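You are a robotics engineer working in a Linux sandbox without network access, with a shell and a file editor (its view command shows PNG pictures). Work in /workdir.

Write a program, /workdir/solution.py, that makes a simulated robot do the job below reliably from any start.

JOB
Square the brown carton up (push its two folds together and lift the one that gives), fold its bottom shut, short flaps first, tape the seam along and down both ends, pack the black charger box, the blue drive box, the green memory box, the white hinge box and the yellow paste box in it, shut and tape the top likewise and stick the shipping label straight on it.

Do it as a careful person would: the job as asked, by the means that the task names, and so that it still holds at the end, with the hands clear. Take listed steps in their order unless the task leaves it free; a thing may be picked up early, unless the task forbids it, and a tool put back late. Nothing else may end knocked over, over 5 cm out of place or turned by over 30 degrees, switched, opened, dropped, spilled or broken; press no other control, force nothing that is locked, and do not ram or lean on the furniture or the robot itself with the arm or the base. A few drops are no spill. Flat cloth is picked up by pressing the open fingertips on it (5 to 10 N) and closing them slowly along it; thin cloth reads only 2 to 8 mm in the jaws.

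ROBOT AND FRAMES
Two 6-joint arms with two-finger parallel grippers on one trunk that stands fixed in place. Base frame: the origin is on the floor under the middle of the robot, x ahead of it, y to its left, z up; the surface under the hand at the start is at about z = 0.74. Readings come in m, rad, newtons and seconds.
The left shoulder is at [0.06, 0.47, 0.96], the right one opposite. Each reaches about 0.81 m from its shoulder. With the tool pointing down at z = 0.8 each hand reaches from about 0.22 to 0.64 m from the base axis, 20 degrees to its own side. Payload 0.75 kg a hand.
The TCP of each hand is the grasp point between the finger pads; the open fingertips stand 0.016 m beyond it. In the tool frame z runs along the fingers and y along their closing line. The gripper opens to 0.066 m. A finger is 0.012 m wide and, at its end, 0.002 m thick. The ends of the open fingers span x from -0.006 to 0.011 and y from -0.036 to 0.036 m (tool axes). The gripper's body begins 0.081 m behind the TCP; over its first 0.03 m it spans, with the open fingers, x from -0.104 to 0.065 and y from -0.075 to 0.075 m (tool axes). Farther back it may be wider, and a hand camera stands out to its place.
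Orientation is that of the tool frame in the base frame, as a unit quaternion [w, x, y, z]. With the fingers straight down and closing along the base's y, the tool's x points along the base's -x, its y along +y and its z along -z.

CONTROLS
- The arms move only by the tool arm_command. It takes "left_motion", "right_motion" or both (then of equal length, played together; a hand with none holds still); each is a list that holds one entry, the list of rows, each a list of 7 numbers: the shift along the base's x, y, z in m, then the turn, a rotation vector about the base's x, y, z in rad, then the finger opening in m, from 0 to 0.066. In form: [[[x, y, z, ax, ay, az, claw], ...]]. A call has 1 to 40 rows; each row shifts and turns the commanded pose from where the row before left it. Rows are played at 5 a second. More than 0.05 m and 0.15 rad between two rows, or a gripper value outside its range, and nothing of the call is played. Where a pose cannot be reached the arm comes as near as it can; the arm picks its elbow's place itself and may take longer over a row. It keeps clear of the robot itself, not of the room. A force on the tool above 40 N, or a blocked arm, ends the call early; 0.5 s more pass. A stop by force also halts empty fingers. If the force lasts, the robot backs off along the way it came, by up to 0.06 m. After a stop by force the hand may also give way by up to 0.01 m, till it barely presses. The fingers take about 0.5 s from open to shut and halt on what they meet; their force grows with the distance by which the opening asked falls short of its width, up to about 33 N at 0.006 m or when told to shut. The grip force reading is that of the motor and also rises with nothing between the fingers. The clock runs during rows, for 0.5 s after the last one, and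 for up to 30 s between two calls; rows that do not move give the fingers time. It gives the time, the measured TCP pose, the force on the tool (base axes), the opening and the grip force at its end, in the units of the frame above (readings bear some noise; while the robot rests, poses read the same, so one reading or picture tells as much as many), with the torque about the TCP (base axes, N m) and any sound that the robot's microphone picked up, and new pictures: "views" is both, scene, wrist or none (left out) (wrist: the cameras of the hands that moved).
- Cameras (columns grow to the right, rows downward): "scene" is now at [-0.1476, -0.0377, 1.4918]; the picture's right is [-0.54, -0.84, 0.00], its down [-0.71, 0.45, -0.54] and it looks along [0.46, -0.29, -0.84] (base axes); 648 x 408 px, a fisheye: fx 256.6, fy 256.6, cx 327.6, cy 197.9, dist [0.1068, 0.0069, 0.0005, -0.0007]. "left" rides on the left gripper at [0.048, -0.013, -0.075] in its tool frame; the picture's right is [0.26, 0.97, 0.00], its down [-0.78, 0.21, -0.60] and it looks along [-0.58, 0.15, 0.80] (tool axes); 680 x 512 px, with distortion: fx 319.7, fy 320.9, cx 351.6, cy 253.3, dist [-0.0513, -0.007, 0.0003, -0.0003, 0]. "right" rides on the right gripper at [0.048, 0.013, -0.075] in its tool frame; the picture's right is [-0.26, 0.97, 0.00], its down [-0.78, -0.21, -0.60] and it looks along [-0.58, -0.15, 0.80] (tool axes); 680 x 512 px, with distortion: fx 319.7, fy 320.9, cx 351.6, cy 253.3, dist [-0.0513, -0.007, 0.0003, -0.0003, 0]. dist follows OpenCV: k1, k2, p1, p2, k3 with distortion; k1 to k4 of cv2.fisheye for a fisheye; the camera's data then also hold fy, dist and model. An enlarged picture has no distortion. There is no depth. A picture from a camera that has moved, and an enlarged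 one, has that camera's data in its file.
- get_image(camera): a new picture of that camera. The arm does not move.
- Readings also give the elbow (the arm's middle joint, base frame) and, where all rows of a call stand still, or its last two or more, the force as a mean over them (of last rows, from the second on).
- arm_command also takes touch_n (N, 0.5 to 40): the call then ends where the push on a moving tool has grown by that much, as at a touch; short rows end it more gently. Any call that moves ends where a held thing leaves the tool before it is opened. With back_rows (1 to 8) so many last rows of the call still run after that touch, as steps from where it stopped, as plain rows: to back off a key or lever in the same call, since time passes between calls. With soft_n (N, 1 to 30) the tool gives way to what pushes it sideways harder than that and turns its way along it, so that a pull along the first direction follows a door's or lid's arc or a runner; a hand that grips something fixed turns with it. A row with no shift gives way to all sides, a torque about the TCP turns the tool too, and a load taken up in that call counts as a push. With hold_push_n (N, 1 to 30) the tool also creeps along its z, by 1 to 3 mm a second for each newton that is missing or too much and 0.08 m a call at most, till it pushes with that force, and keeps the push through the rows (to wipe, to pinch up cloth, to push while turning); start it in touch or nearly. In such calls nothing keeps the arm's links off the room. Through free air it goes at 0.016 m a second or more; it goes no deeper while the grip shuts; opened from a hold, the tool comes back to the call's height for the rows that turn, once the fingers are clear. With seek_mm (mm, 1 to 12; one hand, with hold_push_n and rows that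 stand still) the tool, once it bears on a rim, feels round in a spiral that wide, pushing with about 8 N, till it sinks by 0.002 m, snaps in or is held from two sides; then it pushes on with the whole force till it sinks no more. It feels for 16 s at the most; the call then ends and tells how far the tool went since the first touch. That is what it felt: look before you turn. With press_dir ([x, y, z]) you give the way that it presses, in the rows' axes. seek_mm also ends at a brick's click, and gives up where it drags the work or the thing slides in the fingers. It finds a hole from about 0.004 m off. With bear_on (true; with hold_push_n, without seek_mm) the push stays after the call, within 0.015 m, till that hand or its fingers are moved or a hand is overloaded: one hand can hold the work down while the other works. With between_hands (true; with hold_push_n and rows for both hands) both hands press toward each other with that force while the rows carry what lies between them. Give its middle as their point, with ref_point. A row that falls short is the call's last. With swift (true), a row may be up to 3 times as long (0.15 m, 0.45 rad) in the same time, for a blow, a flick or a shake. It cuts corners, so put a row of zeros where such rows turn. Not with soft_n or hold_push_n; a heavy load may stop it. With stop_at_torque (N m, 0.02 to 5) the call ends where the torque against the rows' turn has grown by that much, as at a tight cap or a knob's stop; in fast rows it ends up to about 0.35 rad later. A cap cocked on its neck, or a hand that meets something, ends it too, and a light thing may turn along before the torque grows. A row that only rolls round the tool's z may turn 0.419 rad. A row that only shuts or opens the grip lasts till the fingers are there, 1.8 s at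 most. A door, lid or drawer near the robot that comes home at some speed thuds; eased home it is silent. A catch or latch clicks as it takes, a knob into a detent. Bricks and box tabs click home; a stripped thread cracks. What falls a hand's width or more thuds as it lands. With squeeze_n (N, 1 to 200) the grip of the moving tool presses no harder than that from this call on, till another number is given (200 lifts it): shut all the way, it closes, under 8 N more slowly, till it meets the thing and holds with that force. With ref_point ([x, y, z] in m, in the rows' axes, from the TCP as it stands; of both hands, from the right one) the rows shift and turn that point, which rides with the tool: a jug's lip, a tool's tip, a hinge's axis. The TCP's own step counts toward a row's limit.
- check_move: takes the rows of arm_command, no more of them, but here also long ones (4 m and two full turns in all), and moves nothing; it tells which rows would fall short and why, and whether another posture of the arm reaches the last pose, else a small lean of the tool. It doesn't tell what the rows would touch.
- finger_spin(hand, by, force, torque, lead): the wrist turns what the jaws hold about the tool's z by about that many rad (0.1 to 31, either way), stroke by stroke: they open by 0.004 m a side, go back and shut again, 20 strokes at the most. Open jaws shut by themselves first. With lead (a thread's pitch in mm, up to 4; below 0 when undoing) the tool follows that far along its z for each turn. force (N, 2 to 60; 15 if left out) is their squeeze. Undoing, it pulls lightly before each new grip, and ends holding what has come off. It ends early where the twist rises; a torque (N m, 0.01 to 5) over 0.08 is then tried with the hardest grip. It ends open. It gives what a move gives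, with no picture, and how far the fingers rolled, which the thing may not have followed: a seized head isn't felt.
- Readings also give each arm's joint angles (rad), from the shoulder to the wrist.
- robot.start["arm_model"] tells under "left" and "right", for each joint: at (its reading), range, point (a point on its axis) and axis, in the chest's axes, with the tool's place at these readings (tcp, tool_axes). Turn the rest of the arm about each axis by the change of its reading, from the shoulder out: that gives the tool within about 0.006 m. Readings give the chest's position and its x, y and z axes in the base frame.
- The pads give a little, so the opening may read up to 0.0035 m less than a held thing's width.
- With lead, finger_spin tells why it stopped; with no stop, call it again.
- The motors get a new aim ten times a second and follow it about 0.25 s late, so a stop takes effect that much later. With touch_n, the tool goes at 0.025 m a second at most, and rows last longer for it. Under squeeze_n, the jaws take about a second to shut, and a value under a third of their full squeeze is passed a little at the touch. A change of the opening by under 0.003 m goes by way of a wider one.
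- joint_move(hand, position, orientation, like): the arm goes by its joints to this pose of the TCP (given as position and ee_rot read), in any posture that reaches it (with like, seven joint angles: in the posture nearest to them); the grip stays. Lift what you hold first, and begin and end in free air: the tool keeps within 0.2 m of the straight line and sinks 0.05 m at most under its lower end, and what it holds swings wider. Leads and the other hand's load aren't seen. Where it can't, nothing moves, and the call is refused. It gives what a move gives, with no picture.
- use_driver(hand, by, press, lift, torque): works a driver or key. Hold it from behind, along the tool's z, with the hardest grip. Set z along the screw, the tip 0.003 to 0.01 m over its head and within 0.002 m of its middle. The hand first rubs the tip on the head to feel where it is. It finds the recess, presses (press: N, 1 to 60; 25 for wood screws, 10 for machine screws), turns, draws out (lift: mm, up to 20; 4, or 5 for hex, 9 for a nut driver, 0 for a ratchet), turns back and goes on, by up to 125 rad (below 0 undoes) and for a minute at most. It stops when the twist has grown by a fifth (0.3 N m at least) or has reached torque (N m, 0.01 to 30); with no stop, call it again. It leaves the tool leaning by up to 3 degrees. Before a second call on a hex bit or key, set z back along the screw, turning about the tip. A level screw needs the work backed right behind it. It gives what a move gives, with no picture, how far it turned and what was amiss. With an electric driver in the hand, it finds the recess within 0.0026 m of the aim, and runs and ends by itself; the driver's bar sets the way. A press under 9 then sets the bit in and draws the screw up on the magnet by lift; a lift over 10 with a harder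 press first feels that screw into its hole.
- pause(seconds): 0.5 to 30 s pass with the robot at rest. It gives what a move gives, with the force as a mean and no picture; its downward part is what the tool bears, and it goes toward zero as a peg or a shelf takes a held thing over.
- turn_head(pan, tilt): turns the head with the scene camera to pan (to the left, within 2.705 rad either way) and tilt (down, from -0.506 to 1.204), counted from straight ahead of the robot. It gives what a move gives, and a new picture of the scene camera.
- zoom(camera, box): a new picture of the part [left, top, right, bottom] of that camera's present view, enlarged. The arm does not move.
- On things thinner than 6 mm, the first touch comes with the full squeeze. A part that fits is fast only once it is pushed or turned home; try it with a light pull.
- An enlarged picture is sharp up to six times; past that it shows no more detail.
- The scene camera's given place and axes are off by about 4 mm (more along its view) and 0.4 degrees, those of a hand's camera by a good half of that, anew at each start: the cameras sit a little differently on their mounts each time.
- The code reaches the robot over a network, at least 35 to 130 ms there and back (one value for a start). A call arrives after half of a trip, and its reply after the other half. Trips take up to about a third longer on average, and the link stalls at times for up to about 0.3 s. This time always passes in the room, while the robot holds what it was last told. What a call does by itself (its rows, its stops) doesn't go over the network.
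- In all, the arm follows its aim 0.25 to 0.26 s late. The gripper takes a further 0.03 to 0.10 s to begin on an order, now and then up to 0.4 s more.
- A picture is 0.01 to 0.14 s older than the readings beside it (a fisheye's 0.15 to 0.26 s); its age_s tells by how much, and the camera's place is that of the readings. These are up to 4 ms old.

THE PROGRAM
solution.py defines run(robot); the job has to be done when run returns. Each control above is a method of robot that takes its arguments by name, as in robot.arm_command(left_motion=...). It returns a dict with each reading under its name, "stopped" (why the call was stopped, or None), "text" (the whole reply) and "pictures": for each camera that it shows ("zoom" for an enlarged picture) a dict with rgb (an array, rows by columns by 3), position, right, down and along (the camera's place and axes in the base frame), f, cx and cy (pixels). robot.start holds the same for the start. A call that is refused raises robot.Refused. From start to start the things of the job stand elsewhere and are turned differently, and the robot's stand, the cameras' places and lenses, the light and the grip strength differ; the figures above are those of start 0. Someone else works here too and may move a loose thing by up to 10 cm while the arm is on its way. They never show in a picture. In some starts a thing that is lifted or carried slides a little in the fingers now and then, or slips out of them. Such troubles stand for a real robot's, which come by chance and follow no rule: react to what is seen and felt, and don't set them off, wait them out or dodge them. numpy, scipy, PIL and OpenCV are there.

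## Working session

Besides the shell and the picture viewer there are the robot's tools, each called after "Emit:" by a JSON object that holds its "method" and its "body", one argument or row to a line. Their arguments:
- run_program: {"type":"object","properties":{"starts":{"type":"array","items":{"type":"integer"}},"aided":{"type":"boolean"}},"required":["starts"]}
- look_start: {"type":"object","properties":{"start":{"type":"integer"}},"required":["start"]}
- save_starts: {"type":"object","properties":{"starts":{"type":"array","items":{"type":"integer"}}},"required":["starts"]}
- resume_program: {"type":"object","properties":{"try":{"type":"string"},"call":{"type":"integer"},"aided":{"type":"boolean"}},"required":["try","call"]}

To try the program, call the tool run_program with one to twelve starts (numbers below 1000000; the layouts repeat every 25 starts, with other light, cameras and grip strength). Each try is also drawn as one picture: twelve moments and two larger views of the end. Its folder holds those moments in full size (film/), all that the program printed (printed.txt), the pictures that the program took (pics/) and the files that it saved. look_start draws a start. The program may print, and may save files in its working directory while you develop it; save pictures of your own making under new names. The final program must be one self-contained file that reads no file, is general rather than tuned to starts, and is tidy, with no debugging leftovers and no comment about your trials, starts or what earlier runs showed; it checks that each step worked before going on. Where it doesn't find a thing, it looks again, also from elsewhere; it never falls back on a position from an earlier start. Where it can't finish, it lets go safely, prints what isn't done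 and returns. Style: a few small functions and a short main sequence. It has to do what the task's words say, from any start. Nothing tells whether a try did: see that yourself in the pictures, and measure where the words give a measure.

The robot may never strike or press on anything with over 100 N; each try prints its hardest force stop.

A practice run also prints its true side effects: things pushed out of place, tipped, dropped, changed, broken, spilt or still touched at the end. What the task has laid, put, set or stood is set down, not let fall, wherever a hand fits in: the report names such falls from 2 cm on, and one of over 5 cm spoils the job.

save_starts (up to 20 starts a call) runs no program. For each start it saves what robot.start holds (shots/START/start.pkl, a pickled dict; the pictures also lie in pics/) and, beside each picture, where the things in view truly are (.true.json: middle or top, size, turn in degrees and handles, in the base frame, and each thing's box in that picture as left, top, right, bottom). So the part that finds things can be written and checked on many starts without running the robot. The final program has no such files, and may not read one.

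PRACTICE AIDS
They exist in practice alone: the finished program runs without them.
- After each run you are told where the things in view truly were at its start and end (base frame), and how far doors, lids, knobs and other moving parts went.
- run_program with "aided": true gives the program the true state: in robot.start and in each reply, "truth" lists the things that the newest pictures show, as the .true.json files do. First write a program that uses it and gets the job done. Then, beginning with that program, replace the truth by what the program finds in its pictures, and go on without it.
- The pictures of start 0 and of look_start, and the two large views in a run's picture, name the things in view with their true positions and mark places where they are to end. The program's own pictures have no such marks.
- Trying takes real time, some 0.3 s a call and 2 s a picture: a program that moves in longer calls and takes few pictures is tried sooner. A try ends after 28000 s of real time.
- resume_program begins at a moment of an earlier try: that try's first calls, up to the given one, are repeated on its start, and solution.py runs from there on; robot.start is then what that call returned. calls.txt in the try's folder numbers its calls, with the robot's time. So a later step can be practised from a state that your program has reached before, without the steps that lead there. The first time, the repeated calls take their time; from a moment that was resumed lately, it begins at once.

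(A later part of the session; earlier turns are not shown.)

```bash
cd /workdir && cat src/60_carton.py
```

```text
# ---------------------------------------------------------------- squaring, tumbling and folding the carton

def slanted(tilt, toward, closing):
    """Tool axes that point down, and by so many degrees toward a level direction."""
    return aim(np.sin(tilt * DEG) * toward - np.cos(tilt * DEG) * Z, closing)


def at_left_fold(flat, tilt, swing, roll, along, out=0.0, up=0.0012):
    axes = turn(swing * DEG * Z) @ slanted(tilt, -Y, roll * Y)
    return flat @ fingertips([along, LENGTH / 2 + out, up], axes, roll * 0.002)


def at_right_fold(flat, tilt, swing, roll, along, angle=2, out=0.0, up=0.0):
    """The pose with one finger on the right fold, the wall under it raised to an angle."""
    wall, normal = turn(-angle * DEG * X) @ -Y, turn(-angle * DEG * X) @ Z
    inset = np.interp(angle, [30, 90], [0, 1]) * (CARD * normal + np.interp(angle, [90, 135], [0.004, 0.009]) * wall)
    point = [along, -LENGTH / 2, 0.0027 + up] + (BREADTH + out) * wall - inset
    return flat @ fingertips(point, turn(swing * DEG * Z) @ slanted(tilt, Y, roll * Y), -roll * 0.015)


def plan_squaring(rig, flat):
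    """Where along the folds, and how, both hands can bear on them."""
    def left_run(**grasp):
        return [at_left_fold(flat, **grasp, out=out, up=up) for out, up in ((0.02, 0.09), (0.01, 0.012), (0, 0.002))]

    def right_run(**grasp):
        return ([at_right_fold(flat, **grasp, out=0.007, up=up) for up in (0.09, 0)]
                + [at_right_fold(flat, **grasp, angle=angle) for angle in (2, 45, 90, 135)])

    options = []
    for along in (0, -0.02, 0.02, -0.035):
        common = dict(touch=("table", "carton"), roll=(1, -1), along=(along,), swing=(0, 12, -12, 24, -24))
        options.append([rig.plan(rig.left, left_run, 0.004, tilt=(36, 42, 30), **common),
                        rig.plan(rig.right, right_run, 0.03, tilt=(22, 17), **common)])
    return max(options, key=lambda plans: min(plan.score for plan in plans) - 3 * abs(plans[0].choice["along"]))


def feel_surface(rig, poses):
    """Touch what lies under each hand at these poses; tell how much higher than reckoned it is."""
    rig.move({arm: [shifted(low, 0.012 * Z)] for arm, low in poses.items()}, rest=0)
    rig.move({arm: [shifted(low, -0.011 * Z)] for arm, low in poses.items()}, speed=0.03, rest=3)
    return [arm.pose[2, 3] - low[2, 3] for arm, low in poses.items()]


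def raise_fold(rig, flat, plans, slide):
    """Push the two folds together, lift the right one till the walls stand, and slide the tube to the right."""
    left, right = (plan.choice for plan in plans)
    rig.enter(*plans)
    lifts = feel_surface(rig, {rig.left: at_left_fold(flat, **left, out=0.01, up=0),
                             rig.right: at_right_fold(flat, **right, out=0.007, up=-0.009)})

    def stage(angle, slid=0.0):
        frame, wall = flat @ pose(-slid * Y), turn(-angle * DEG * X) @ -Y
        push = -np.interp(angle, [15, 40], [16, 12]) * wall + 4 * min(angle / 52, 1) * np.cross(wall, X)
        counter = -push[1] * np.interp(angle, [50, 80], [1, 0.3]) * Y
        return (Aim(at_left_fold(shifted(frame, lifts[0] * Z), **left), None, flat[:3, :3] @ counter),
                Aim(at_right_fold(shifted(frame, lifts[1] * Z), **right, angle=angle), None, flat[:3, :3] @ push))

    rig.move({arm: [shifted(arm.goal, (aim.pose - arm.goal)[2, 3] * Z), aim.pose, aim] for arm, aim in zip(rig.arms, stage(2))},
             speed=0.03, rest=2)
    rig.move(dict(zip(rig.arms, zip(*(stage(angle) for angle in range(5, 81, 5))))), speed=0.07, rest=2)
    return flat @ pose(-slide * Y)


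def set_creases(rig, flat, grasp, begin, seconds):
    """Fold the tube well past square and hold it there, so that it springs back to square."""
    def stage(angle, force, out=0.0):
        push = force * (np.interp(angle, [90, 125], [0.35, 0]) * Y - Z)
        return Aim(at_right_fold(flat, **grasp, angle=angle, out=out), None, flat[:3, :3] @ push)

    rig.move({rig.right: [stage(angle, 11) for angle in np.linspace(begin, 135, 11)]}, speed=0.1)
    rig.call("pause", seconds=seconds)
    rig.move({rig.right: [stage(angle, 4) for angle in range(130, 89, -5)] + [stage(84, 0), stage(78, 0, 0.035)]}, speed=0.12)


def square_up(rig, flat):
    plans = plan_squaring(rig, flat)
    flat = raise_fold(rig, flat, plans, 0.0)
    rig.move({rig.left: [Aim(at_left_fold(flat, **plans[0].choice, out=out, up=up), None, 0 * Z)
                         for out, up in ((0.005, 0.004), (0.03, 0.1), (0.16, 0.2))]})
    set_creases(rig, flat, plans[1].choice, 85, 16)
    rig.world["carton"] = Carton(flat)
    return rig.world["carton"]


def plan_clasp(rig, carton, spot, quarters):
    """Both hands' runs that clasp the carton by its end walls and bring it to a spot, with a quarter turn or none.

    The left hand's open fingers turn it; the right hand's shut fingers are its pivot."""
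    begin, end = carton.middle, Carton(spot, carton.tumbles + quarters).middle
    above = [shifted(frame, quarters * (TABLE + 0.215 - frame[2, 3]) * Z) for frame in (begin, end)]
    # Each stage: where the carton's middle is, how far it has turned, the squeeze, and how far off the fingers are.
    stages = ([(shifted(begin, 0.04 * Z), 0, 0, 0.045), (begin, 0, 0, 0.02), (begin, 0, 1, 0), (begin, 0, 7, 0)]
              + [(nudged(above[0], gap(*above) * share), share, 7, 0) for share in np.linspace(0, 1, 7)]
              + [(shifted(end, quarters * 0.02 * Z), 1, 7, 0), (end, 1, 7, 0), (end, 1, 0, 0), (end, 1, 0, 0.025),
                 (shifted(end, 0.04 * Z), 1, 0, 0.04)])
    grasp = (0.02 * Z, 0 * Z, 0.02 * Z, -0.015 * X)[carton.tumbles]

    def clasp(side, axes):
        spins = [turn((share if quarters else 1) * np.pi / 2 * Y) for _, share, _, _ in stages]
        return [Aim(frame @ fingertips(spin @ grasp + side * (BODY[1] + off) * Y, axes(spin)), None, -side * force * frame[:3, 1])
                for (frame, _, force, off), spin in zip(stages, spins)]

    def pivot(lean, round_):
        return clasp(-1, lambda spin: turn(round_ * DEG * Y) @ slanted(90 - lean, Y, -X))

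    def turner(lean):
        return clasp(1, lambda spin: spin @ aim(X * np.sin(lean * DEG) - Y * np.cos(lean * DEG), Z))

    with rig.supposing({"carton": None}):
        right = rig.plan(rig.right, pivot, 0.0, lean=(35, 43, 25), round_=(-45, -20, -70, 0))
        return [right, rig.plan(rig.left, turner, 0.06, beside=right, lean=(25, 33, 15, 42, 5, -10))]


def move_carton(rig, carton, spot, quarters):
    plans = plan_clasp(rig, carton, spot, quarters)
    rig.enter(*plans)
    for part, speed in ((np.s_[1:2], 0.15), (np.s_[2:4], 0.04), (np.s_[4:-4], 0.06 + 0.08 * quarters),
                        (np.s_[-4:-2], 0.04), (np.s_[-2:], 0.1)):
        rig.play(plans, part, speed=speed)
    carton.frame, carton.tumbles, carton.flaps = spot, carton.tumbles + quarters, FLAP


def on_flap(hinge, outward, angle, reach, off=0.0):
    """A point on the outer face of a flap that is folded by an angle, and that face's normal."""
    along = Z * np.cos(angle * DEG) - outward * np.sin(angle * DEG)
    normal = outward * np.cos(angle * DEG) + Z * np.sin(angle * DEG)
    return hinge + reach * along + (CARD + off) * normal, normal


def plan_pair(rig, carton, run, opening, **choices):
    """Plans for both hands on the carton's flaps, the right one first."""
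    plan = parked(rig.left)
    for arm in rig.arms[::-1]:
        with rig.supposing({"carton": carton}):
            plan = rig.plan(arm, lambda **choice: run(arm, **choice), opening, touch=("carton",), beside=plan, **choices)
        yield plan


def plan_short_flaps(rig, carton):
    """The open jaws straddle the end walls, and fold the short flaps so far in that they spring back to level."""
    lid = carton.lid

    def run(arm, tilt, lean, roll):
        outward = arm.side * Y
        axes = slanted(tilt, -outward, roll * outward) @ turn(lean * DEG * Y)

        def at(fold, force, off=0.0):
            point, normal = on_flap(outward * LENGTH / 2 - CARD * Z, outward, fold, 0.05, off + 0.002 * (fold < 60))
            return Aim(lid @ fingertips(point, axes, -roll * OPEN / 2), None, -force * lid[:3, :3] @ normal)

        return ([shifted(at(0, 0, 0.04).pose, 0.03 * Z), at(0, 0, 0.012)]
                + [at(fold, np.interp(fold, [0, 30, 150], [0, 2, 6.5])) for fold in np.linspace(0, 149, 11)]
                + [at(fold, force) for fold, force in ((125, 3), (105, 1), (85, 0))] + [at(85, 0).pose @ pose(-0.15 * Z)])

    return plan_pair(rig, carton.but(flaps=-0.09), run, OPEN, tilt=(24, 28), lean=(0, 12, -12), roll=(1, -1))


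def fold_short_flaps(rig, carton, seconds):
    plans = list(plan_short_flaps(rig, carton))
    rig.enter(*plans)
    rig.play(plans, np.s_[1:2])
    rig.play(plans, np.s_[2:-4], speed=0.05)
    rig.call("pause", seconds=seconds)
    snap(rig, "short", block(carton.lid[:3, 3], [0.14, 0.16, 0.1]))
    rig.play(plans, np.s_[-4:], speed=0.08)


def plan_long_flaps(rig, carton):
    """Both long flaps are folded down at once, the left hand on the far one."""
    lid = carton.lid

    def run(arm, tilt, swing):
        outward = arm.side * X
        toward = heading(swing * DEG - (np.pi / 2 + 0.35 if arm is rig.left else 0))
        axes = slanted(tilt, toward, np.cross(Z, toward))

        def at(fold, force, off=0.0):
            point, normal = on_flap(outward * BREADTH / 2 + 0.075 * Y, outward, fold, 0.068, off + 0.003)
            return Aim(lid @ fingertips(point, axes), None, -force * lid[:3, :3] @ normal)

        return ([shifted(at(0, 0, 0.025).pose, 0.04 * Z), at(0, 0, 0.012)]
                + [at(fold, fold / 13) for fold in range(0, 91, 15)] + [at(70, 2), at(50, 0), at(45, 0, 0.01).pose @ pose(-0.07 * Z)])

    return plan_pair(rig, carton.but(flaps=0.0), run, 0.0, tilt=(42, 35, 52, 62), swing=(0, 20, -20, 40))


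def fold_long_flaps(rig, carton):
    """They spring back half way."""
    plans = list(plan_long_flaps(rig, carton))
    rig.enter(*plans)
    rig.play(plans, np.s_[1:2])
    rig.play(plans, np.s_[2:-3], speed=0.05)
    rig.call("pause", seconds=8)
    snap(rig, "long", block(carton.lid[:3, 3], [0.14, 0.16, 0.1]))
    rig.play(plans, np.s_[-3:], speed=0.08)
    carton.flaps = 0.06
```

```bash
cd /workdir && cat src/65_pack.py
```

```text
# ---------------------------------------------------------------- moving and packing the boxes

# The gripper fits between the long flaps only if it leans toward its small camera.
LEAN = 20
FLOOR = TABLE + 2 * CARD
STACK = {"black charger box": 0.0, "white hinge box": 0.036, "yellow paste box": 0.064}
ENDS = {"blue drive box": -1, "green memory box": 1}


def box_grasp(box, tilt):
    """The tool's pose in a box's frame, with the fingers on its long sides."""
    return fingertips([0.005, 0, max(0.005, 2 * box.half[2] - 0.026) - box.half[2]], slanted(tilt, X, Y))


def jaws_for(box):
    return min(OPEN, 2 * box.half[1] + 0.02)


def reach(arm, points):
    return np.linalg.norm((points - arm.shoulder)[..., :2], axis=-1)


def inside_zone(rig, points):
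    """How far points lie within the stretch of table that the job's things took up at first."""
    return np.minimum(points[..., :2] - rig.zone[0], rig.zone[1] - points[..., :2]).min(-1)


def free_places(rig, box, wanted, count=8):
    """Some free places on the table for a box's middle, well apart and the nearest first, of those that are wanted."""
    places = lattice([0.2, -0.6, box.half[2] + TABLE], [0.7, 0.5, 0], (34, 74, 1))
    places = places[wanted(places) & (inside_zone(rig, places) > 0.03)]
    places = places[rig.room(places, ["table"]) > box.half[1] + 0.03]
    places, found = places[np.argsort(np.linalg.norm(places - box.middle, axis=1))], []
    while len(places) and len(found) < count:
        found.append(places[0])
        places = places[np.linalg.norm(places - places[0], axis=1) > 0.04]
    return found


def slides_free(rig, box, goal):
    """Whether a box keeps off all else as it slides straight to a goal."""
    rim = lattice(-box.half * [1, 1, 0], box.half * [1, 1, 0], (5, 3, 1))
    room = rig.room(place(nudged(box.frame, np.linspace(np.zeros(6), gap(box.frame, goal), 16)), rim), ["table"]).min(1)
    return room[-1] > 0.012 and room.min() > min(0.012, room[0] - 0.002)


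def plan_drag(rig, arm, box, spot):
    """Two fingertips bear on the box's top and take it along; the hand leans as far as its reach needs."""
    near_end = np.sign((arm.shoulder - box.middle) @ box.frame[:3, 0]) * box.frame[:3, 0]

    def run(extra, swing, inset):
        toward = heading(bearing((box.middle + spot) / 2 - arm.shoulder) + swing * DEG)
        begin, end = (fingertips(point, slanted(np.interp(reach(arm, point), [0.55, 0.66, 0.77], [0, 28, 58]) + extra,
                                                toward, np.cross(Z, toward)))
                      for point in np.array([box.middle, spot]) + inset * near_end + box.half[2] * Z)
        return [shifted(begin, 0.05 * Z), begin, Aim(begin, None, -5 * Z), Aim(end, None, -5 * Z), Aim(end, None, 0 * Z),
                shifted(end, 0.05 * Z)]

    return rig.plan(arm, run, 2 * box.half[1] - 0.016, extra=(5, -2, 15), swing=(0, 18, -18, 36, -36), inset=(0, 0.01, 0.025))


def plan_pick(rig, arm, box, tilts):
    def run(tilt, end):
        grasp = box.frame @ level(0, 0, 0, end) @ box_grasp(box, tilt)
        return [shifted(grasp, 0.075 * Z), grasp, shifted(grasp, 0.075 * Z)]

    return rig.plan(arm, run, jaws_for(box), touch=("table",), tilt=tilts, end=(0, np.pi))


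def plan_inside(rig, arm, carton, opening, poses):
    """A run inside the open carton, given for a hand that points away from the robot, or the same turned about."""
    def run(way):
        return [carton.frame @ level(0, 0, 0, way) @ target for target in poses(np.cos(way))]

    with rig.supposing({"carton": carton.but(hollow=True)}):
        return rig.plan(arm, run, opening, touch=("table", "carton"), way=(0, np.pi))


def plan_stow(rig, arm, carton, name, box):
    def poses(sign):
        low = pose([0.011, 0.02 * sign * ENDS.get(name, 0), FLOOR - TABLE + STACK.get(name, 0) + box.half[2]]) @ box_grasp(box, LEAN)
        high = shifted(low, [0.003, -low[1, 3] / 2, 0.245 - low[2, 3]])
        return [high, shifted(low, [0, 0, 0.02]), low, high]

    return plan_inside(rig, arm, carton, jaws_for(box), poses)


def drags(rig, box, wanted):
    """Steps (plans, the box afterward) that drag a box to a wanted place."""
    for spot, arm in itertools.product(free_places(rig, box, wanted), rig.arms):
        moved = Solid(pose(spot, box.frame[:3, :3]), box.half)
        if max(reach(arm, spot), reach(arm, box.middle)) < 0.8 and slides_free(rig, box, moved.frame):
            plan = plan_drag(rig, arm, box, spot)
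            if sound([plan]):
                yield [plan], moved


def carries(rig, box, wanted, facing):
    """Steps that carry a box to a wanted place, and leave it pointing at a shoulder or half way between both."""
    for arm in rig.arms:
        for tilt in (LEAN, 40) * bool(reach(arm, box.middle) < 0.73):
            take = plan_pick(rig, arm, box, (tilt,))
            for spot in free_places(rig, box, lambda places: wanted(places) & (reach(arm, places) < 0.68)) * sound([take]):
                for origin in (facing.shoulder, (facing.shoulder + arm.shoulder) / 2, arm.shoulder):
                    moved = Solid(level(*spot, bearing(spot - origin)), box.half)
                    if rig.room(moved.corners, ["table"]).min() > 0.012:
                        put = plan_pick(rig, arm, moved, (tilt,))
                        if sound([put]):
                            yield [take, put], moved


def next_step(rig, carton, name):
    """The first step of the shortest way to get a box into the carton, and how many steps that has."""
    box = rig.world[name]
    with rig.supposing({name: None}):
        stows = [plan for plan in (plan_stow(rig, arm, carton, name, box) for arm in rig.arms[::-1]) if sound([plan])]

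        def last_steps(box):
            for stow in stows:
                if reach(stow.arm, box.middle) < 0.67:
                    take = plan_pick(rig, stow.arm, box, (LEAN,))
                    if sound([take]):
                        yield [take, stow], None

        def within(arm, distance):
            return lambda places: (reach(arm, places) < distance) & (carton.distance(places) > 0.08)

        def last_but_one(box):
            for stow in stows:
                for step in itertools.chain(drags(rig, box, within(stow.arm, 0.6)), drags(rig, box, within(stow.arm, 0.555)),
                                            carries(rig, box, within(stow.arm, 0.62), stow.arm)):
                    if any(last_steps(step[1])):
                        yield step

        def steps_nearer(box):
            for distance, arm in itertools.product((0.55, 0.58, 0.61, 0.64, 0.67, 0.7), rig.arms[::-1] * bool(stows)):
                if distance < min(reach(each, box.middle) for each in rig.arms) - 0.015:
                    yield from drags(rig, box, within(arm, distance))

        for count, steps in enumerate((last_steps, last_but_one, steps_nearer), 1):
            for step in steps(box):
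                return step, count
    return None, 10


def pick(rig, name, plan):
    arm, box = plan.arm, rig.world.pop(name)
    rig.play([plan], np.s_[1:2], speed=0.08, rest=2)
    rig.grip(arm, 2 * box.half[1] - 0.007)
    arm.carry(place(inverse(arm.goal), box.corners), 1.0)
    rig.play([plan], np.s_[2:], speed=0.1)
    return box


def set_down(rig, box, plan):
    rig.enter(plan)
    if len(plan.run) > 3:
        rig.play([plan], np.s_[1:-2], speed=0.1, rest=0)
    rig.play([plan], np.s_[-2:-1], speed=0.05, rest=2)
    plan.arm.carry()
    rig.grip(plan.arm, min(OPEN, 2 * box.half[1] + 0.011))
    rig.play([plan], np.s_[-1:], speed=0.12)


def take_step(rig, name, plans, moved):
    rig.enter(plans[0])
    if len(plans) == 1:
        (plan,) = plans
        (lift,) = feel_surface(rig, {plan.arm: plan.run[1].pose})
        rig.play([displaced(plan, pose(lift * Z))], np.s_[2:], speed=0.07)
    else:
        set_down(rig, pick(rig, name, plans[0]), plans[1])
    if moved:
        rig.world[name] = moved
    elif name in ENDS:
        push_to_end(rig, plans[0].arm, rig.world["carton"], name)
    park(rig, plans[0].arm)


def pack_box(rig, carton, name):
    for attempt in range(6):
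        find_box(rig, name)
        step, count = next_step(rig, carton, name)
        if step is None:
            break
        take_step(rig, name, *step)
        if count == 1:
            return
    raise Failed(f"the {name} cannot be got hold of")


def push_to_end(rig, arm, carton, name):
    """Push a box on to its end wall, out of the way of the short flap."""
    def poses(sign):
        def at(along, up, roll=0):
            side = sign * ENDS[name]
            return fingertips([0.016, side * along, FLOOR - TABLE + up], turn(side * roll * DEG * X) @ slanted(LEAN, X, Y))

        last = LENGTH / 2 - BOXES[name][1] - OPEN / 2 - 0.003
        return [at(-0.01, 0.22), at(-0.02, 0.035), at(-0.02, 0.005), at(0, 0.005), at(last, 0.005, 9), at(0, 0.01), at(0, 0.22)]

    plan = plan_inside(rig, arm, carton, 0.0, poses)
    rig.enter(plan)
    rig.play([plan], np.s_[1:2], speed=0.12, rest=0)
    rig.move({arm: [plan.run[2], plan.run[3]._replace(opening=0.02), plan.run[4]._replace(opening=OPEN)]}, speed=0.035, rest=3)
    rig.play([plan], np.s_[5:], speed=0.12)
```

```bash
cd /workdir && cat src/70_tape.py src/75_label.py
```

```text
# ---------------------------------------------------------------- taping

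# The tool's pose on the lying gun's handle, and how far the gun then droops till its handle rests on the gripper.
GUN_GRASP = fingertips([-0.062, -0.02, 0.002], aim(-Z, -Y))
DROOP = 47 * DEG
GUN_HOLD = turned(GUN_GRASP, -DROOP * Y, GUN_GRASP[:3, 3])
WALL, TOP = BODY[1] + ROLLER_RADIUS, CARD + ROLLER_RADIUS
# The roller's way in the lid's frame: y, z, the gun's lean in degrees, and its push along y and z in newtons.
# Each stroke has the way to where the roller lands, and the way that it rolls from there.
UP_THE_END = ([(-0.19, -0.02, 30, 0, 0), (-0.155, -0.036, 38, 0, 0), (-WALL, -0.036, 38, 1, 0)],
              [(-WALL, -0.036, 38, 6, 0), (-WALL, 0.002, 38, 6, 2), (-WALL, 0.018, 36, 3, 2)])
ONTO_THE_TOP = ([(-0.133, 0.028, 34, 1, 1), (-0.102, 0.026, 32, 1, 0)],
                [(-0.102, TOP, 30, 1, -7), (-0.055, TOP, 22, 1, -7), (-0.055, TOP + 0.004, 22, 0, 0)])
ALONG = ([(-0.035, TOP + 0.004, 18, 0, 0)],
         [(-0.035, TOP, 18, 1, -7), (0.0, TOP, 5, 1, -7), (0.06, TOP, -22, 1, -7), (0.116, TOP, -45, 1, -7),
          (0.124, TOP + 0.003, -50, 1, 0), (0.143, 0.012, -56, 1, 0), (0.145, -0.012, -60, 0, 0)])
DOWN_THE_END = ([(WALL, -0.014, -60, -1, 0)],
                [(WALL, -0.014, -60, -6.5, 0), (WALL, -0.046, -60, -6.5, -1), (0.143, -0.044, -57, 0, 0)])
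CUT = [(0.147, -0.056, -46, 0, -1), (0.17, -0.052, -28, 1, 0), (0.185, 0.06, -28, 0, 0)]
STROKES = [stop for stroke in (UP_THE_END, ONTO_THE_TOP, ALONG, DOWN_THE_END) for part in stroke for stop in part] + CUT
# How far the gun turns between the pads per N m that pries them.
PRYING = 3 * DEG


def gun_pose(lid, y, z, lean):
    """The gun's frame with its roller over the seam, a little beyond its line as the gun slips only toward the robot."""
    return lid @ pose([0.003, y, z], turn(lean * DEG * X) @ np.c_[-Z, -Y, -X]) @ pose(-ROLLER)


def take_hold(arm, hold):
    """Note that the hand has the gun, with the tool at this pose in the gun's frame."""
    arm.hold = hold
    arm.carry(place(inverse(hold), GUN_OUTLINE), GUN_WEIGHT, place(inverse(hold), ROLL), place(inverse(hold), ROLLER))


def take_gun(rig):
    arm, grasp = rig.right, rig.world["gun"].frame @ GUN_GRASP
    run = lambda twist: [shifted(grasp, up * Z) @ level(0, 0, 0, twist * DEG) for up in (0.1, 0, 0.22)]
    plan = rig.plan(arm, run, 0.045, touch=("gun", "table"), twist=(0, 4, -4, 8, -8))
    rig.enter(plan)
    rig.play([plan], np.s_[1:2], speed=0.1, rest=2)
    rig.grip(arm, 0)
    take_hold(arm, GUN_HOLD)
    rig.play([plan], np.s_[2:], speed=0.1, rest=3)
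    rig.gun_home = rig.world.pop("gun")


def put_gun_back(rig):
    """Set the gun's head on the table, and let the table turn it level between the fingers."""
    arm, home = rig.right, rig.gun_home.frame
    grip, foot = arm.hold[:3, 3], ROLLER * [1, 0, 0] + 0.01 * X

    def run(twist):
        lowered = [home @ level(0, 0, 0, twist * DEG) @ pose(foot + turn(droop * Y) @ (grip - foot), GUN_GRASP[:3, :3])
                   for droop in np.linspace(DROOP, 0, 7)]
        return [shifted(lowered[0], 0.06 * Z)] + lowered

    arm.carried, outline = arm.carried[:0], arm.carried
    plan = rig.plan(arm, run, 0.022, touch=("table",), twist=(0, 4, -4, 8, -8))
    arm.carried = outline
    rig.enter(plan)
    rig.play([plan], np.s_[1:], speed=0.06, rest=2)
    arm.carry()
    rig.grip(arm, 0.045)
    rig.move({arm: [shifted(arm.goal, 0.12 * Z)]})
    rig.world["gun"] = rig.gun_home


def plan_over(rig, arm, carton, run, opening, **options):
    """A plan for work on the shut carton with the gun off the table."""
    with rig.supposing({"carton": carton.but(flaps=CARD), "gun": None}):
        return rig.plan(arm, run, opening, touch=("carton",), **options)


def plan_roller(rig, carton, way, **options):
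    def aim_for(y, z, lean, *push):
        gun, push = gun_pose(carton.lid, y, z, lean), carton.lid[:3, :3] @ [0, *push]
        tool = gun @ rig.right.hold
        roller, roll = place(gun, [ROLLER, ROLL]) - tool[:3, 3]
        prying = (np.cross(roller, push) + np.cross(roll, GUN_WEIGHT * Z)) @ gun[:3, 2]
        return Aim(turned(tool, PRYING * prying * gun[:3, 2], tool[:3, 3]), None, push)

    return plan_over(rig, rig.right, carton, lambda: [aim_for(*stop) for stop in way], 0.022, beside=parked(rig.left), **options)


def plan_hold_shut(rig, carton, beside):
    """The left hand's open fingers come down on both long flaps."""
    lid = carton.lid

    def run(tilt, along):
        at = lambda up, force: Aim(lid @ fingertips([0, along, up], slanted(tilt, -Y, X)), None, -force * Z)
        return [at(0.085, 0), at(0.05, 0), at(0.03, 6), at(0.005, 17), at(0.005, 0), at(0.06, 0)]

    return plan_over(rig, rig.left, carton, run, OPEN, beside=beside, tilt=(45, 38, 52), along=(0.06, 0.08))


def plan_hold_down(rig, carton, beside):
    """The left hand's shut fingers bear on the far flap, beside the gun's way."""
    lid = carton.lid

    def run(tilt, swing, across, along, roll):
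        toward = heading((swing - 90) * DEG)
        axes = slanted(tilt, toward, np.cross(Z, toward)) @ turn(roll * DEG * Z)
        at = lambda up, force: Aim(lid @ fingertips([across, along, up], axes), None, -force * Z)
        return [at(0.05, 0), at(0.006, 0), at(0.005, 18), at(0.005, 0), at(0.05, 0)]

    return plan_over(rig, rig.left, carton, run, 0.0, beside=beside, tilt=(45, 35, 55), swing=(-30, -15, -45, -60, 0),
                     across=(0.055, 0.065, 0.075), along=(0.06, 0.08, 0.1), roll=(0, 90, -90))


def plan_taping(rig, carton):
    roller = plan_roller(rig, carton, STROKES)
    yield roller
    yield plan_hold_shut(rig, carton, roller._replace(postures=roller.postures[:15]))
    yield plan_hold_down(rig, carton, roller._replace(postures=roller.postures[14:]))


def plan_closing(rig, carton):
    """All that the arms do to shut and tape the upper flaps."""
    yield from plan_long_flaps(rig, carton)
    yield from plan_short_flaps(rig, carton)
    take_hold(rig.right, GUN_HOLD)
    plans = list(plan_taping(rig, carton))
    rig.right.carry()
    yield from plans


def roll(rig, carton, way, speed):
    """Take the roller along a way, and tell what was heard."""
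    rig.heard = ""
    rig.play([plan_roller(rig, carton, way, onward=True)], np.s_[:], speed=speed, spin=0.4)
    probe(rig, carton)
    return rig.heard


def lay_tape(rig, carton, stroke):
    """Press till the tape is heard to take, and roll on; tell whether it ran off the roll unbroken."""
    approach, way = stroke
    take_hold(rig.right, find_hold(rig))
    heard = roll(rig, carton, approach, 0.06)
    for share in (1, 1.2, 1.4):
        harder = [(y, z, lean, share * along, share * up) for y, z, lean, along, up in way]
        heard += roll(rig, carton, harder[:1], 0.03)
        if "rip" in heard:
            break
    rolled = roll(rig, carton, harder[1:], 0.04)
    return "rip" in heard and "rip" in rolled and "snap" not in heard + rolled


def tape_seam(rig, carton):
    """Roll one strip up the right end wall, along the seam and down the left end wall, and cut it."""
    take_gun(rig)
    first, shut, _ = plan_taping(rig, carton)
    rig.enter(first, shut)
    rig.play([shut], np.s_[1:4], speed=0.05, rest=2)
    carton.flaps = CARD
    find_carton(rig, carton)
    laid = [lay_tape(rig, carton, stroke) for stroke in (UP_THE_END, ONTO_THE_TOP)]
    rig.play([shut], np.s_[4:], speed=0.1)
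    down = plan_hold_down(rig, carton, plan_roller(rig, carton, STROKES[11:], onward=True))
    rig.enter(down)
    rig.play([down], np.s_[1:3], speed=0.05)
    find_carton(rig, carton)
    laid += [lay_tape(rig, carton, stroke) for stroke in (ALONG, DOWN_THE_END)]
    roll(rig, carton, CUT, 0.07)
    note("laid", laid)
    rig.play([down], np.s_[3:], speed=0.1)
    put_gun_back(rig)


# ---------------------------------------------------------------- the label

PINCH = 0.014


def label_grasp(tilt, roll):
    """The tool's pose in the label's frame, whose x runs from the free end."""
    return fingertips([PINCH - LABEL[0] / 2, 0, 0], slanted(90 - tilt, X, roll * Z))


def plan_peel(rig, label):
    def run(tilt, roll):
        grasp = label_grasp(tilt, roll)
        return [label @ shifted(grasp, shift) for shift in ([-0.04, 0, 0.035], [-0.022, 0, 0.002], 0 * Z, [-0.01, 0, 0.02], [0, 0, 0.06], [-0.01, 0, 0.14])]

    return rig.plan(rig.left, run, 0.022, touch=("label feeder",), tilt=(25, 32), roll=(1, -1))


def label_place(carton):
    """The label's frame on the near half of the top, as the board shows it."""
    return carton.lid @ level(-0.032, 0, CARD, -np.pi / 2)


def plan_lay(rig, carton, grasp):
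    """The label's far end touches first; the hand then sinks on an arc about it, and at last slips out from under it."""
    free = LABEL[0] - PINCH

    def run():
        arc = [[free - np.sqrt(free ** 2 - min(up, 0.05) ** 2), 0, up] for up in (0.09, 0.05, 0.035, 0.02, 0.01, 0.0035)]
        away = [[0, 0, 0.008], [-0.03, 0, 0.008], [-0.06, 0, 0.07]]
        return [label_place(carton) @ shifted(grasp, shift) for shift in arc + away]

    return plan_over(rig, rig.left, carton, run, 0.01)


def plan_rub(rig, carton, opening, stops, **options):
    """The right hand's two fingertips go along the label: stops of (along, up, push)."""
    def run(tilt, end):
        axes = level(0, 0, 0, end)[:3, :3] @ slanted(tilt, X, Y)
        return [Aim(label_place(carton) @ fingertips([along, 0, up], axes), None, -push * Z) for along, up, push in stops]

    return plan_over(rig, rig.right, carton, run, opening, tilt=(0, -15, 15, -30, 30), end=(0, np.pi), **options)
```

```bash
cd /workdir && cat dev/harness.py dev/truthsense.py dev/build.py dev/e.py dev/dry.py dev/last.sh dev/sim.py
```

```text
# ======== development harness ========
import re, pickle, os, sys, time, traceback
np.set_printoptions(precision=3, suppress=True, linewidth=200)
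_LOG = None
_RIG = None
def note(*a):
    global _LOG
    if _LOG is None: _LOG = open('log.txt', 'a')
    print('[%s]' % (getattr(_RIG, 'calls', '-')), *[round(x, 4) if isinstance(x, float) else x for x in a], file=_LOG, flush=True)
def keep(name, what):
    pickle.dump(freeze(what), open('%03d_%s.pkl' % (getattr(_RIG, 'calls', 0), name), 'wb'))
def freeze(o):
    import io
    class P(pickle.Pickler):
        def reducer_override(self, x):
            if isinstance(x, type) and x.__module__ == Rig.__module__: return (eval, ('__import__("builtins")._CLS[%r]' % x.__name__,))
            return NotImplemented
    b = io.BytesIO(); P(b).dump(o); return b.getvalue()
def thaw(path):
    import builtins
    builtins._CLS = globals()
    return pickle.loads(pickle.load(open(path, 'rb')))
_call = Rig.call
def _traced(self, control, **k):
    global _RIG
    _RIG = self
    r = _call(self, control, **k)
    self.calls = getattr(self, 'calls', 0) + 1
    if control in ('arm_command', 'pause', 'joint_move'):
        s = ''
        with open('raw.pkl','ab') as f: pickle.dump([(self.calls,a.name,a.command,a.reading,a.joints,a.force,r[a.name+'_wrist_torque'],r['stopped'],list(k)) for a in self.arms],f)
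        for a in self.arms:
            if control != 'arm_command' or a.name + '_motion' in k:
                g = gap(a.goal, a.pose)
                s += ' %s p%s e%s r%.1f F%s w%.1f %s' % (a.name[0].upper(), np.round(a.pose[:3, 3], 3), np.round(g[:3] * 1000).astype(int), np.linalg.norm(g[3:]) / DEG, np.round(a.force).astype(int), a.width * 1000, np.round(a.joints, 1) if control!='arm_command' or len(k[a.name+'_motion'][0])>14 else '')
        note('t%.0f' % r['t'], s, {x: y for x, y in k.items() if 'motion' not in x and control!='joint_move'} or '', *[l.replace('the force on the tool changed by as much as was asked','touch').replace('; the commanded pose now lies on the row\'s line, as far along as the tool got','')[:200] for l in r['text'].split('\n') if not re.match(r'(t:|left_|right_|chest|head|left joints|right joints|stops so far)',l)])
    if 'right_wrist_torque' in r: self.torque=np.array(r['right_wrist_torque'])
    if r.get('truth'): self.truth = {**getattr(self, 'truth', {}), **{t['name']: t for t in r['truth']}}; self.fresh = {t['name']: t for t in r['truth']}
    return r
Rig.call = _traced
def checkpoint(rig, name=''):
    robot = rig.robot
    rig.robot = None
    pickle.dump(freeze(rig), open('ck_%d.pkl' % rig.calls, 'wb'))
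    rig.robot = robot
    note('CHECKPOINT', name, rig.calls)
    if name: print('ck', name, rig.calls)
def restore(robot, run=None, call=None):
    """state of the earlier try whose readings match the resumed start"""
    global _RIG
    import glob
    rig = thaw('/workdir/runs/%s/ck_%d.pkl' % (run, call))
    rig.robot = robot
    _RIG = rig
    return rig
def angles(rig):
    return {''.join(w[0] for w in k[13:].split()): t['now'] for k, t in getattr(rig, 'fresh', {}).items() if 'now' in t}
def snap(rig, name, points=None, arm=None):
    v = rig.look(arm) if arm else rig.survey(points)
    cv2.imwrite('s%03d_%s.png' % (rig.calls, name), v.rgb[:, :, ::-1])
    c = getattr(rig, 'fresh', {}).get('brown carton')
    note('snap', name, c and (c['centre'], c['yaw'], c['tilt'], c['size']), angles(rig))
    keep(name, v)
    return v

def seat(arm):
    s=-arm.side
    return pose([0.048,0.013*s,-0.075],Rotation.from_matrix(np.c_[[-0.26*s,0.97,0],[-0.78,-0.21*s,-0.6],[-0.58,-0.15*s,0.8]]).as_matrix())
def viewpose(arm,target,dist,axes):
    """TCP pose with these axes whose camera has the target in the picture's middle-top"""
    c=seat(arm); d=unit(c[:3,2]-0.15*c[:3,1])
    return pose(np.array(target)-axes@(c[:3,3]+dist*d),axes)
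def wz(rig,arm,name,pts,v=None):
    v=v or rig.look(arm); u=v.pixels(np.array(pts)).reshape(-1,2); m=(u.max(0)+u.min(0))/2; h=np.ptp(u,axis=0).max()/2
    z=View(rig.call('zoom',camera=arm.name,box=[int(max(0,m[0]-h)),int(max(0,m[1]-h)),int(min(680,m[0]+h)),int(min(512,m[1]+h))])['pictures']['zoom'])
    z.pose=v.pose@inverse(v.told)@z.told
    cv2.imwrite('s%03d_%s.png'%(rig.calls,name),z.rgb[:,:,::-1]); keep(name,z); return z

HALF=np.array([0.1235,0.0935,0.05])
def truebox(rig):
    """carton frame from truth: x to the left wall, z to the top, y to the back wall"""
    t=rig.truth; c=np.array(t['brown carton']['centre']); f=rig.fresh
    for k in ('left wall','right wall','back wall'):
        if 'brown carton '+k in f: z=-unit(f['brown carton '+k]['axis']); break
    else: z=None
    for k,s in (('front bottom flap',1),('back bottom flap',-1),('front top flap',-1),('back top flap',1)):
        if 'brown carton '+k in f: x=s*unit(f['brown carton '+k]['axis']); break
    else: x=None
    y=unit(np.cross(z,x)); x=np.cross(y,z)
    w=[f['brown carton '+k]['now'] for k in ('left wall','right wall') if 'brown carton '+k in f]+[180-f['brown carton back wall']['now'] for k in [0] if 'brown carton back wall' in f]
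    a=np.mean(w)*DEG
    B=pose(c+0.00175*y+0.09*(y*np.sin(a)-x*np.cos(a)),np.c_[x,y,z]); note('box',B[:3,3],x,z,a/DEG)
    return B,a
def trueflat(rig):
    t=rig.truth['brown carton']; return pose(np.r_[t['centre'][:2],TABLE],turn(Z*(t['yaw']+90)*DEG))
def truegun(rig,guess):
    """frame at the roller's middle from truth; guess = its rough pose"""
    g=getattr(rig,'fresh',{}).get('red tape gun')
    if not g: note('no gun truth'); return guess
    c=np.array(g['centre']); h=np.array(g['handles'][0])-c
    def res(v):
        M=turn(v)@guess[:3,:3]; w=np.hypot(*M[:2,0])
        return np.r_[(M@[-0.093,-0.017,0]-h)/0.001,(np.arccos(M[2,2])/DEG-g['tilt'])/0.5,w*wrap(bearing(M[:,0])-g['yaw']*DEG)/DEG/0.5,v/0.2]
    s=optimize.least_squares(res,np.zeros(3)); M=turn(s.x)@guess[:3,:3]
    out=pose(c+M@[0.139,-0.052,0],M); note('truegun',gap(guess,out)[:3]*1000,gap(guess,out)[3:]/DEG,s.fun[:5]); return out
def run(robot):
    try: main(robot)
    except Exception as e:
        note(traceback.format_exc()); print('ERR',str(e)[:120],[f.name for f in traceback.extract_tb(e.__traceback__)][1:])
def layout_truth(i):
    import json; d={}
    for c in ['scene','left','right']:
        for t in json.load(open(f'/workdir/shots/{i%25}/pics/000_{c}.true.json'))['things']: d[t['name']]=t
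    return {**json.load(open('/workdir/dev/extra_truth.json'))[str(i%25)],**d}
#!/usr/bin/env python3
"""build.py [exp.py] : concatenates src (+ harness + experiment) into solution.py"""
import sys,glob
s=''.join(open(f).read() for f in sorted(glob.glob('/workdir/src/*.py')))
open('/workdir/dev/core.py','w').write(s)
if len(sys.argv)>1:
    s+='\n\n'+open('/workdir/dev/harness.py').read()+'\n'+open('/workdir/dev/truthsense.py').read()+'\n\n'+open(sys.argv[1]).read()
compile(s,'solution.py','exec')
open('/workdir/solution.py','w').write(s)
def main(robot):
    import json
    rig=Rig(robot); rig.calls=0
    calibrate(rig)
    views=[rig.survey(block([x,y,z],[.14,.14,.02])) for x,z,ys in ((.35,.76,(-.56,-.28,0,.28,.56)),(.63,.76,(-.56,-.28,0,.28,.56)),(.8,.87,(-.25,.1,.5))) for y in ys]
    keep('survey',views); json.dump(rig.truth,open('truth.json','w')); checkpoint(rig,'cal')
#!/usr/bin/env python3
"""dry run of dev/e.py on the kinematic stand-in"""
import sys,os; sys.path.insert(0,'/workdir/dev'); os.makedirs('/workdir/tmp/dry',exist_ok=True); os.chdir('/workdir/tmp/dry')
import sim
exec(compile(open('/workdir/dev/e.py').read(),'e.py','exec'),sim.__dict__)
try: sim.main(sim.types.SimpleNamespace(start={})); print('dry ok')
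finally: print(*sim.report('-v' in sys.argv),sep=' | ')
#!/bin/bash
# last.sh [cols scale] : log and montage of snaps of the newest run
cd /workdir; d=$(ls -d runs/* | tail -1); echo $d
grep -v CHECKPOINT $d/log.txt | grep -vE "\] (way|plan|box) " | sed -E "s/ \[[-0-9. ]{20,}\]//g; s/ r[0-9.]+ F/ F/g" | cut -c1-${W:-230} | tail -n ${N:-40}
rm -f tmp/a.png; ls $d/s[0-9]*.png >/dev/null 2>&1 && dev/mont.py tmp/a.png ${1:-3} ${2:-0.7} $d/s[0-9]*.png
"""offline kinematic stand-in: from sim import *; rig=layout(i)"""
import sys,glob,json,pickle,builtins,os,types,time
_src=''.join(open(f).read() for f in sorted(glob.glob('/workdir/src/*.py')))+open('/workdir/dev/harness.py').read()+open('/workdir/dev/truthsense.py').read()
exec(compile(_src,'core','exec'),globals())
LOG=[]
def note(*a): LOG.append(a)
def keep(*a,**k): pass
snap=checkpoint=wz=keep
def _fake(self,control,**k):
    self.calls=getattr(self,'calls',0)+1
    for a in self.arms:
        a.joints=a.plan; a.reading=a.command; a.width=a.opening
        if a.name+'_motion' in k: self.t=getattr(self,'t',0)+(0.2*len(k[a.name+'_motion'][0])+0.6)/sum('_motion' in x for x in k)
    return {'stopped':None,'text':''}
Rig.call=_fake
_row=Arm.row
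def _checked(self,aim):
    before=self.plan; r=_row(self,aim); q,sp=self.posture(aim.pose,self.plan)
    m=min(15*sp,(q-self.limits[0]).min(),(self.limits[1]-q).min(),0.9-np.abs(q-before).max())
    if m<0.02: LOG.append(('ROW',self.name,round(m,2),sys._getframe(3).f_code.co_name))
    return r
Arm.row=_checked
def find_carton(rig,carton): return 90
def find_hold(rig): return rig.right.hold
def layout(i):
    rig=Rig(types.SimpleNamespace(start=pickle.load(open(f'/workdir/shots/{i}/start.pkl','rb'))))
    for a in rig.arms: a.plan=a.joints=PARKED.copy(); a.goal=a.command=a.reading=a.true_pose(a.plan)
    T=layout_truth(i); c=T['brown carton']['centre']
    T.setdefault('red tape gun',dict(centre=[c[0]+0.02,c[1]-0.43,0.77],yaw=6))
    if 'label feeder' not in T:
        l=T['shipping label']; T['label feeder']=dict(centre=np.r_[(np.array(l['centre'])+0.023*heading((l['yaw']+90)*DEG))[:2],0.777],yaw=l['yaw'],size=[0.12,0.118,0.075])
    world_from_truth(rig,T); rig.truth=T; LOG.clear()
    return rig
def report(v=False):
    out=[]
    for a in LOG:
        if a[0]=='plan' and (v or a[3]<0.35): out.append('%s %s %.2f %s'%(a[1].split('.')[0],a[2][0],a[3],list(a[4].values()) if v else ''))
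        if a[0]=='way' and (a[3]<0.01 or v and a[2]): out.append('way %s %d %.3f'%a[1:4])
        if a[0]=='ROW' and str(a[1:2]+a[3:]) not in out: out.append(str(a[1:2]+a[3:]))
    LOG.clear(); return out
_plan=Rig.plan
def _why(self,arm,make,opening,touch=(),beside=None,onward=False,**ch):
    p=_plan(self,arm,make,opening,touch,beside,onward,**ch); q=p.postures
    R={'q%d'%(j+1):np.minimum(q[:,j]-arm.limits[0,j],arm.limits[1,j]-q[:,j])/0.25 for j in range(6)}
    R['sing']=(q[:,4]*np.sign(q[0,4])-0.1)/0.25
    R['jump']=np.r_[0.8-np.abs(np.diff(q,axis=0)).max(-1),1]/0.25
    poses=densified(np.array([[arm.goal]*onward+[a.pose for a in p.run if a.pose is not None]]))[0]
    R['reach']=(15*arm.solve(poses,q[0])[1]-0.05)/0.25
    links,body,ends=arm.outline(q,opening); n=len(q)
    for k,s in self.world.items():
        R['link/'+k]=(s.distance(links).reshape(n,-1).min(1)-0.04)/0.025; R['body/'+k]=s.distance(body).reshape(n,-1).min(1)/0.025
        if k not in touch: R['end/'+k]=s.distance(ends).reshape(n,-1).min(1)/0.025
    c=self.clearance(arm,q,opening,touch,beside)/0.025
    k=min(R,key=lambda k:R[k].min()); why='%s@%.0f%%'%(k,100*R[k].argmin()/len(R[k])) if R[k].min()<c+1e-6 else 'other'
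    LOG[-1]=LOG[-1]+(why,); return p
Rig.plan=_why
def report(v=False):
    out=[]
    for a in LOG:
        if a[0]=='plan' and (v or a[3]<0.3): out.append('%s %s %.2f %s %s'%(a[1].split('.')[0],a[2][0],a[3],list(a[4].values()) if v else '',a[5] if a[3]<0.6 else ''))
        if a[0]=='way' and a[3]<0.01: out.append('way %s %d %.3f'%a[1:4])
        if a[0]=='ROW' and str(a[1:2]+a[3:]) not in out: out.append(str(a[1:2]+a[3:]))
    LOG.clear(); return out
def lenient():
    def enter(self,*plans):
        for p in plans:
            a=p.arm; a.plan=a.joints=p.postures[0]; a.goal=a.command=a.true_pose(a.plan); a.opening=p.opening
    Rig.enter=enter; Rig.travel=lambda self,a,q,o:(setattr(a,'plan',q),setattr(a,'goal',a.true_pose(q)))
probe=keep
find_box=keep
```

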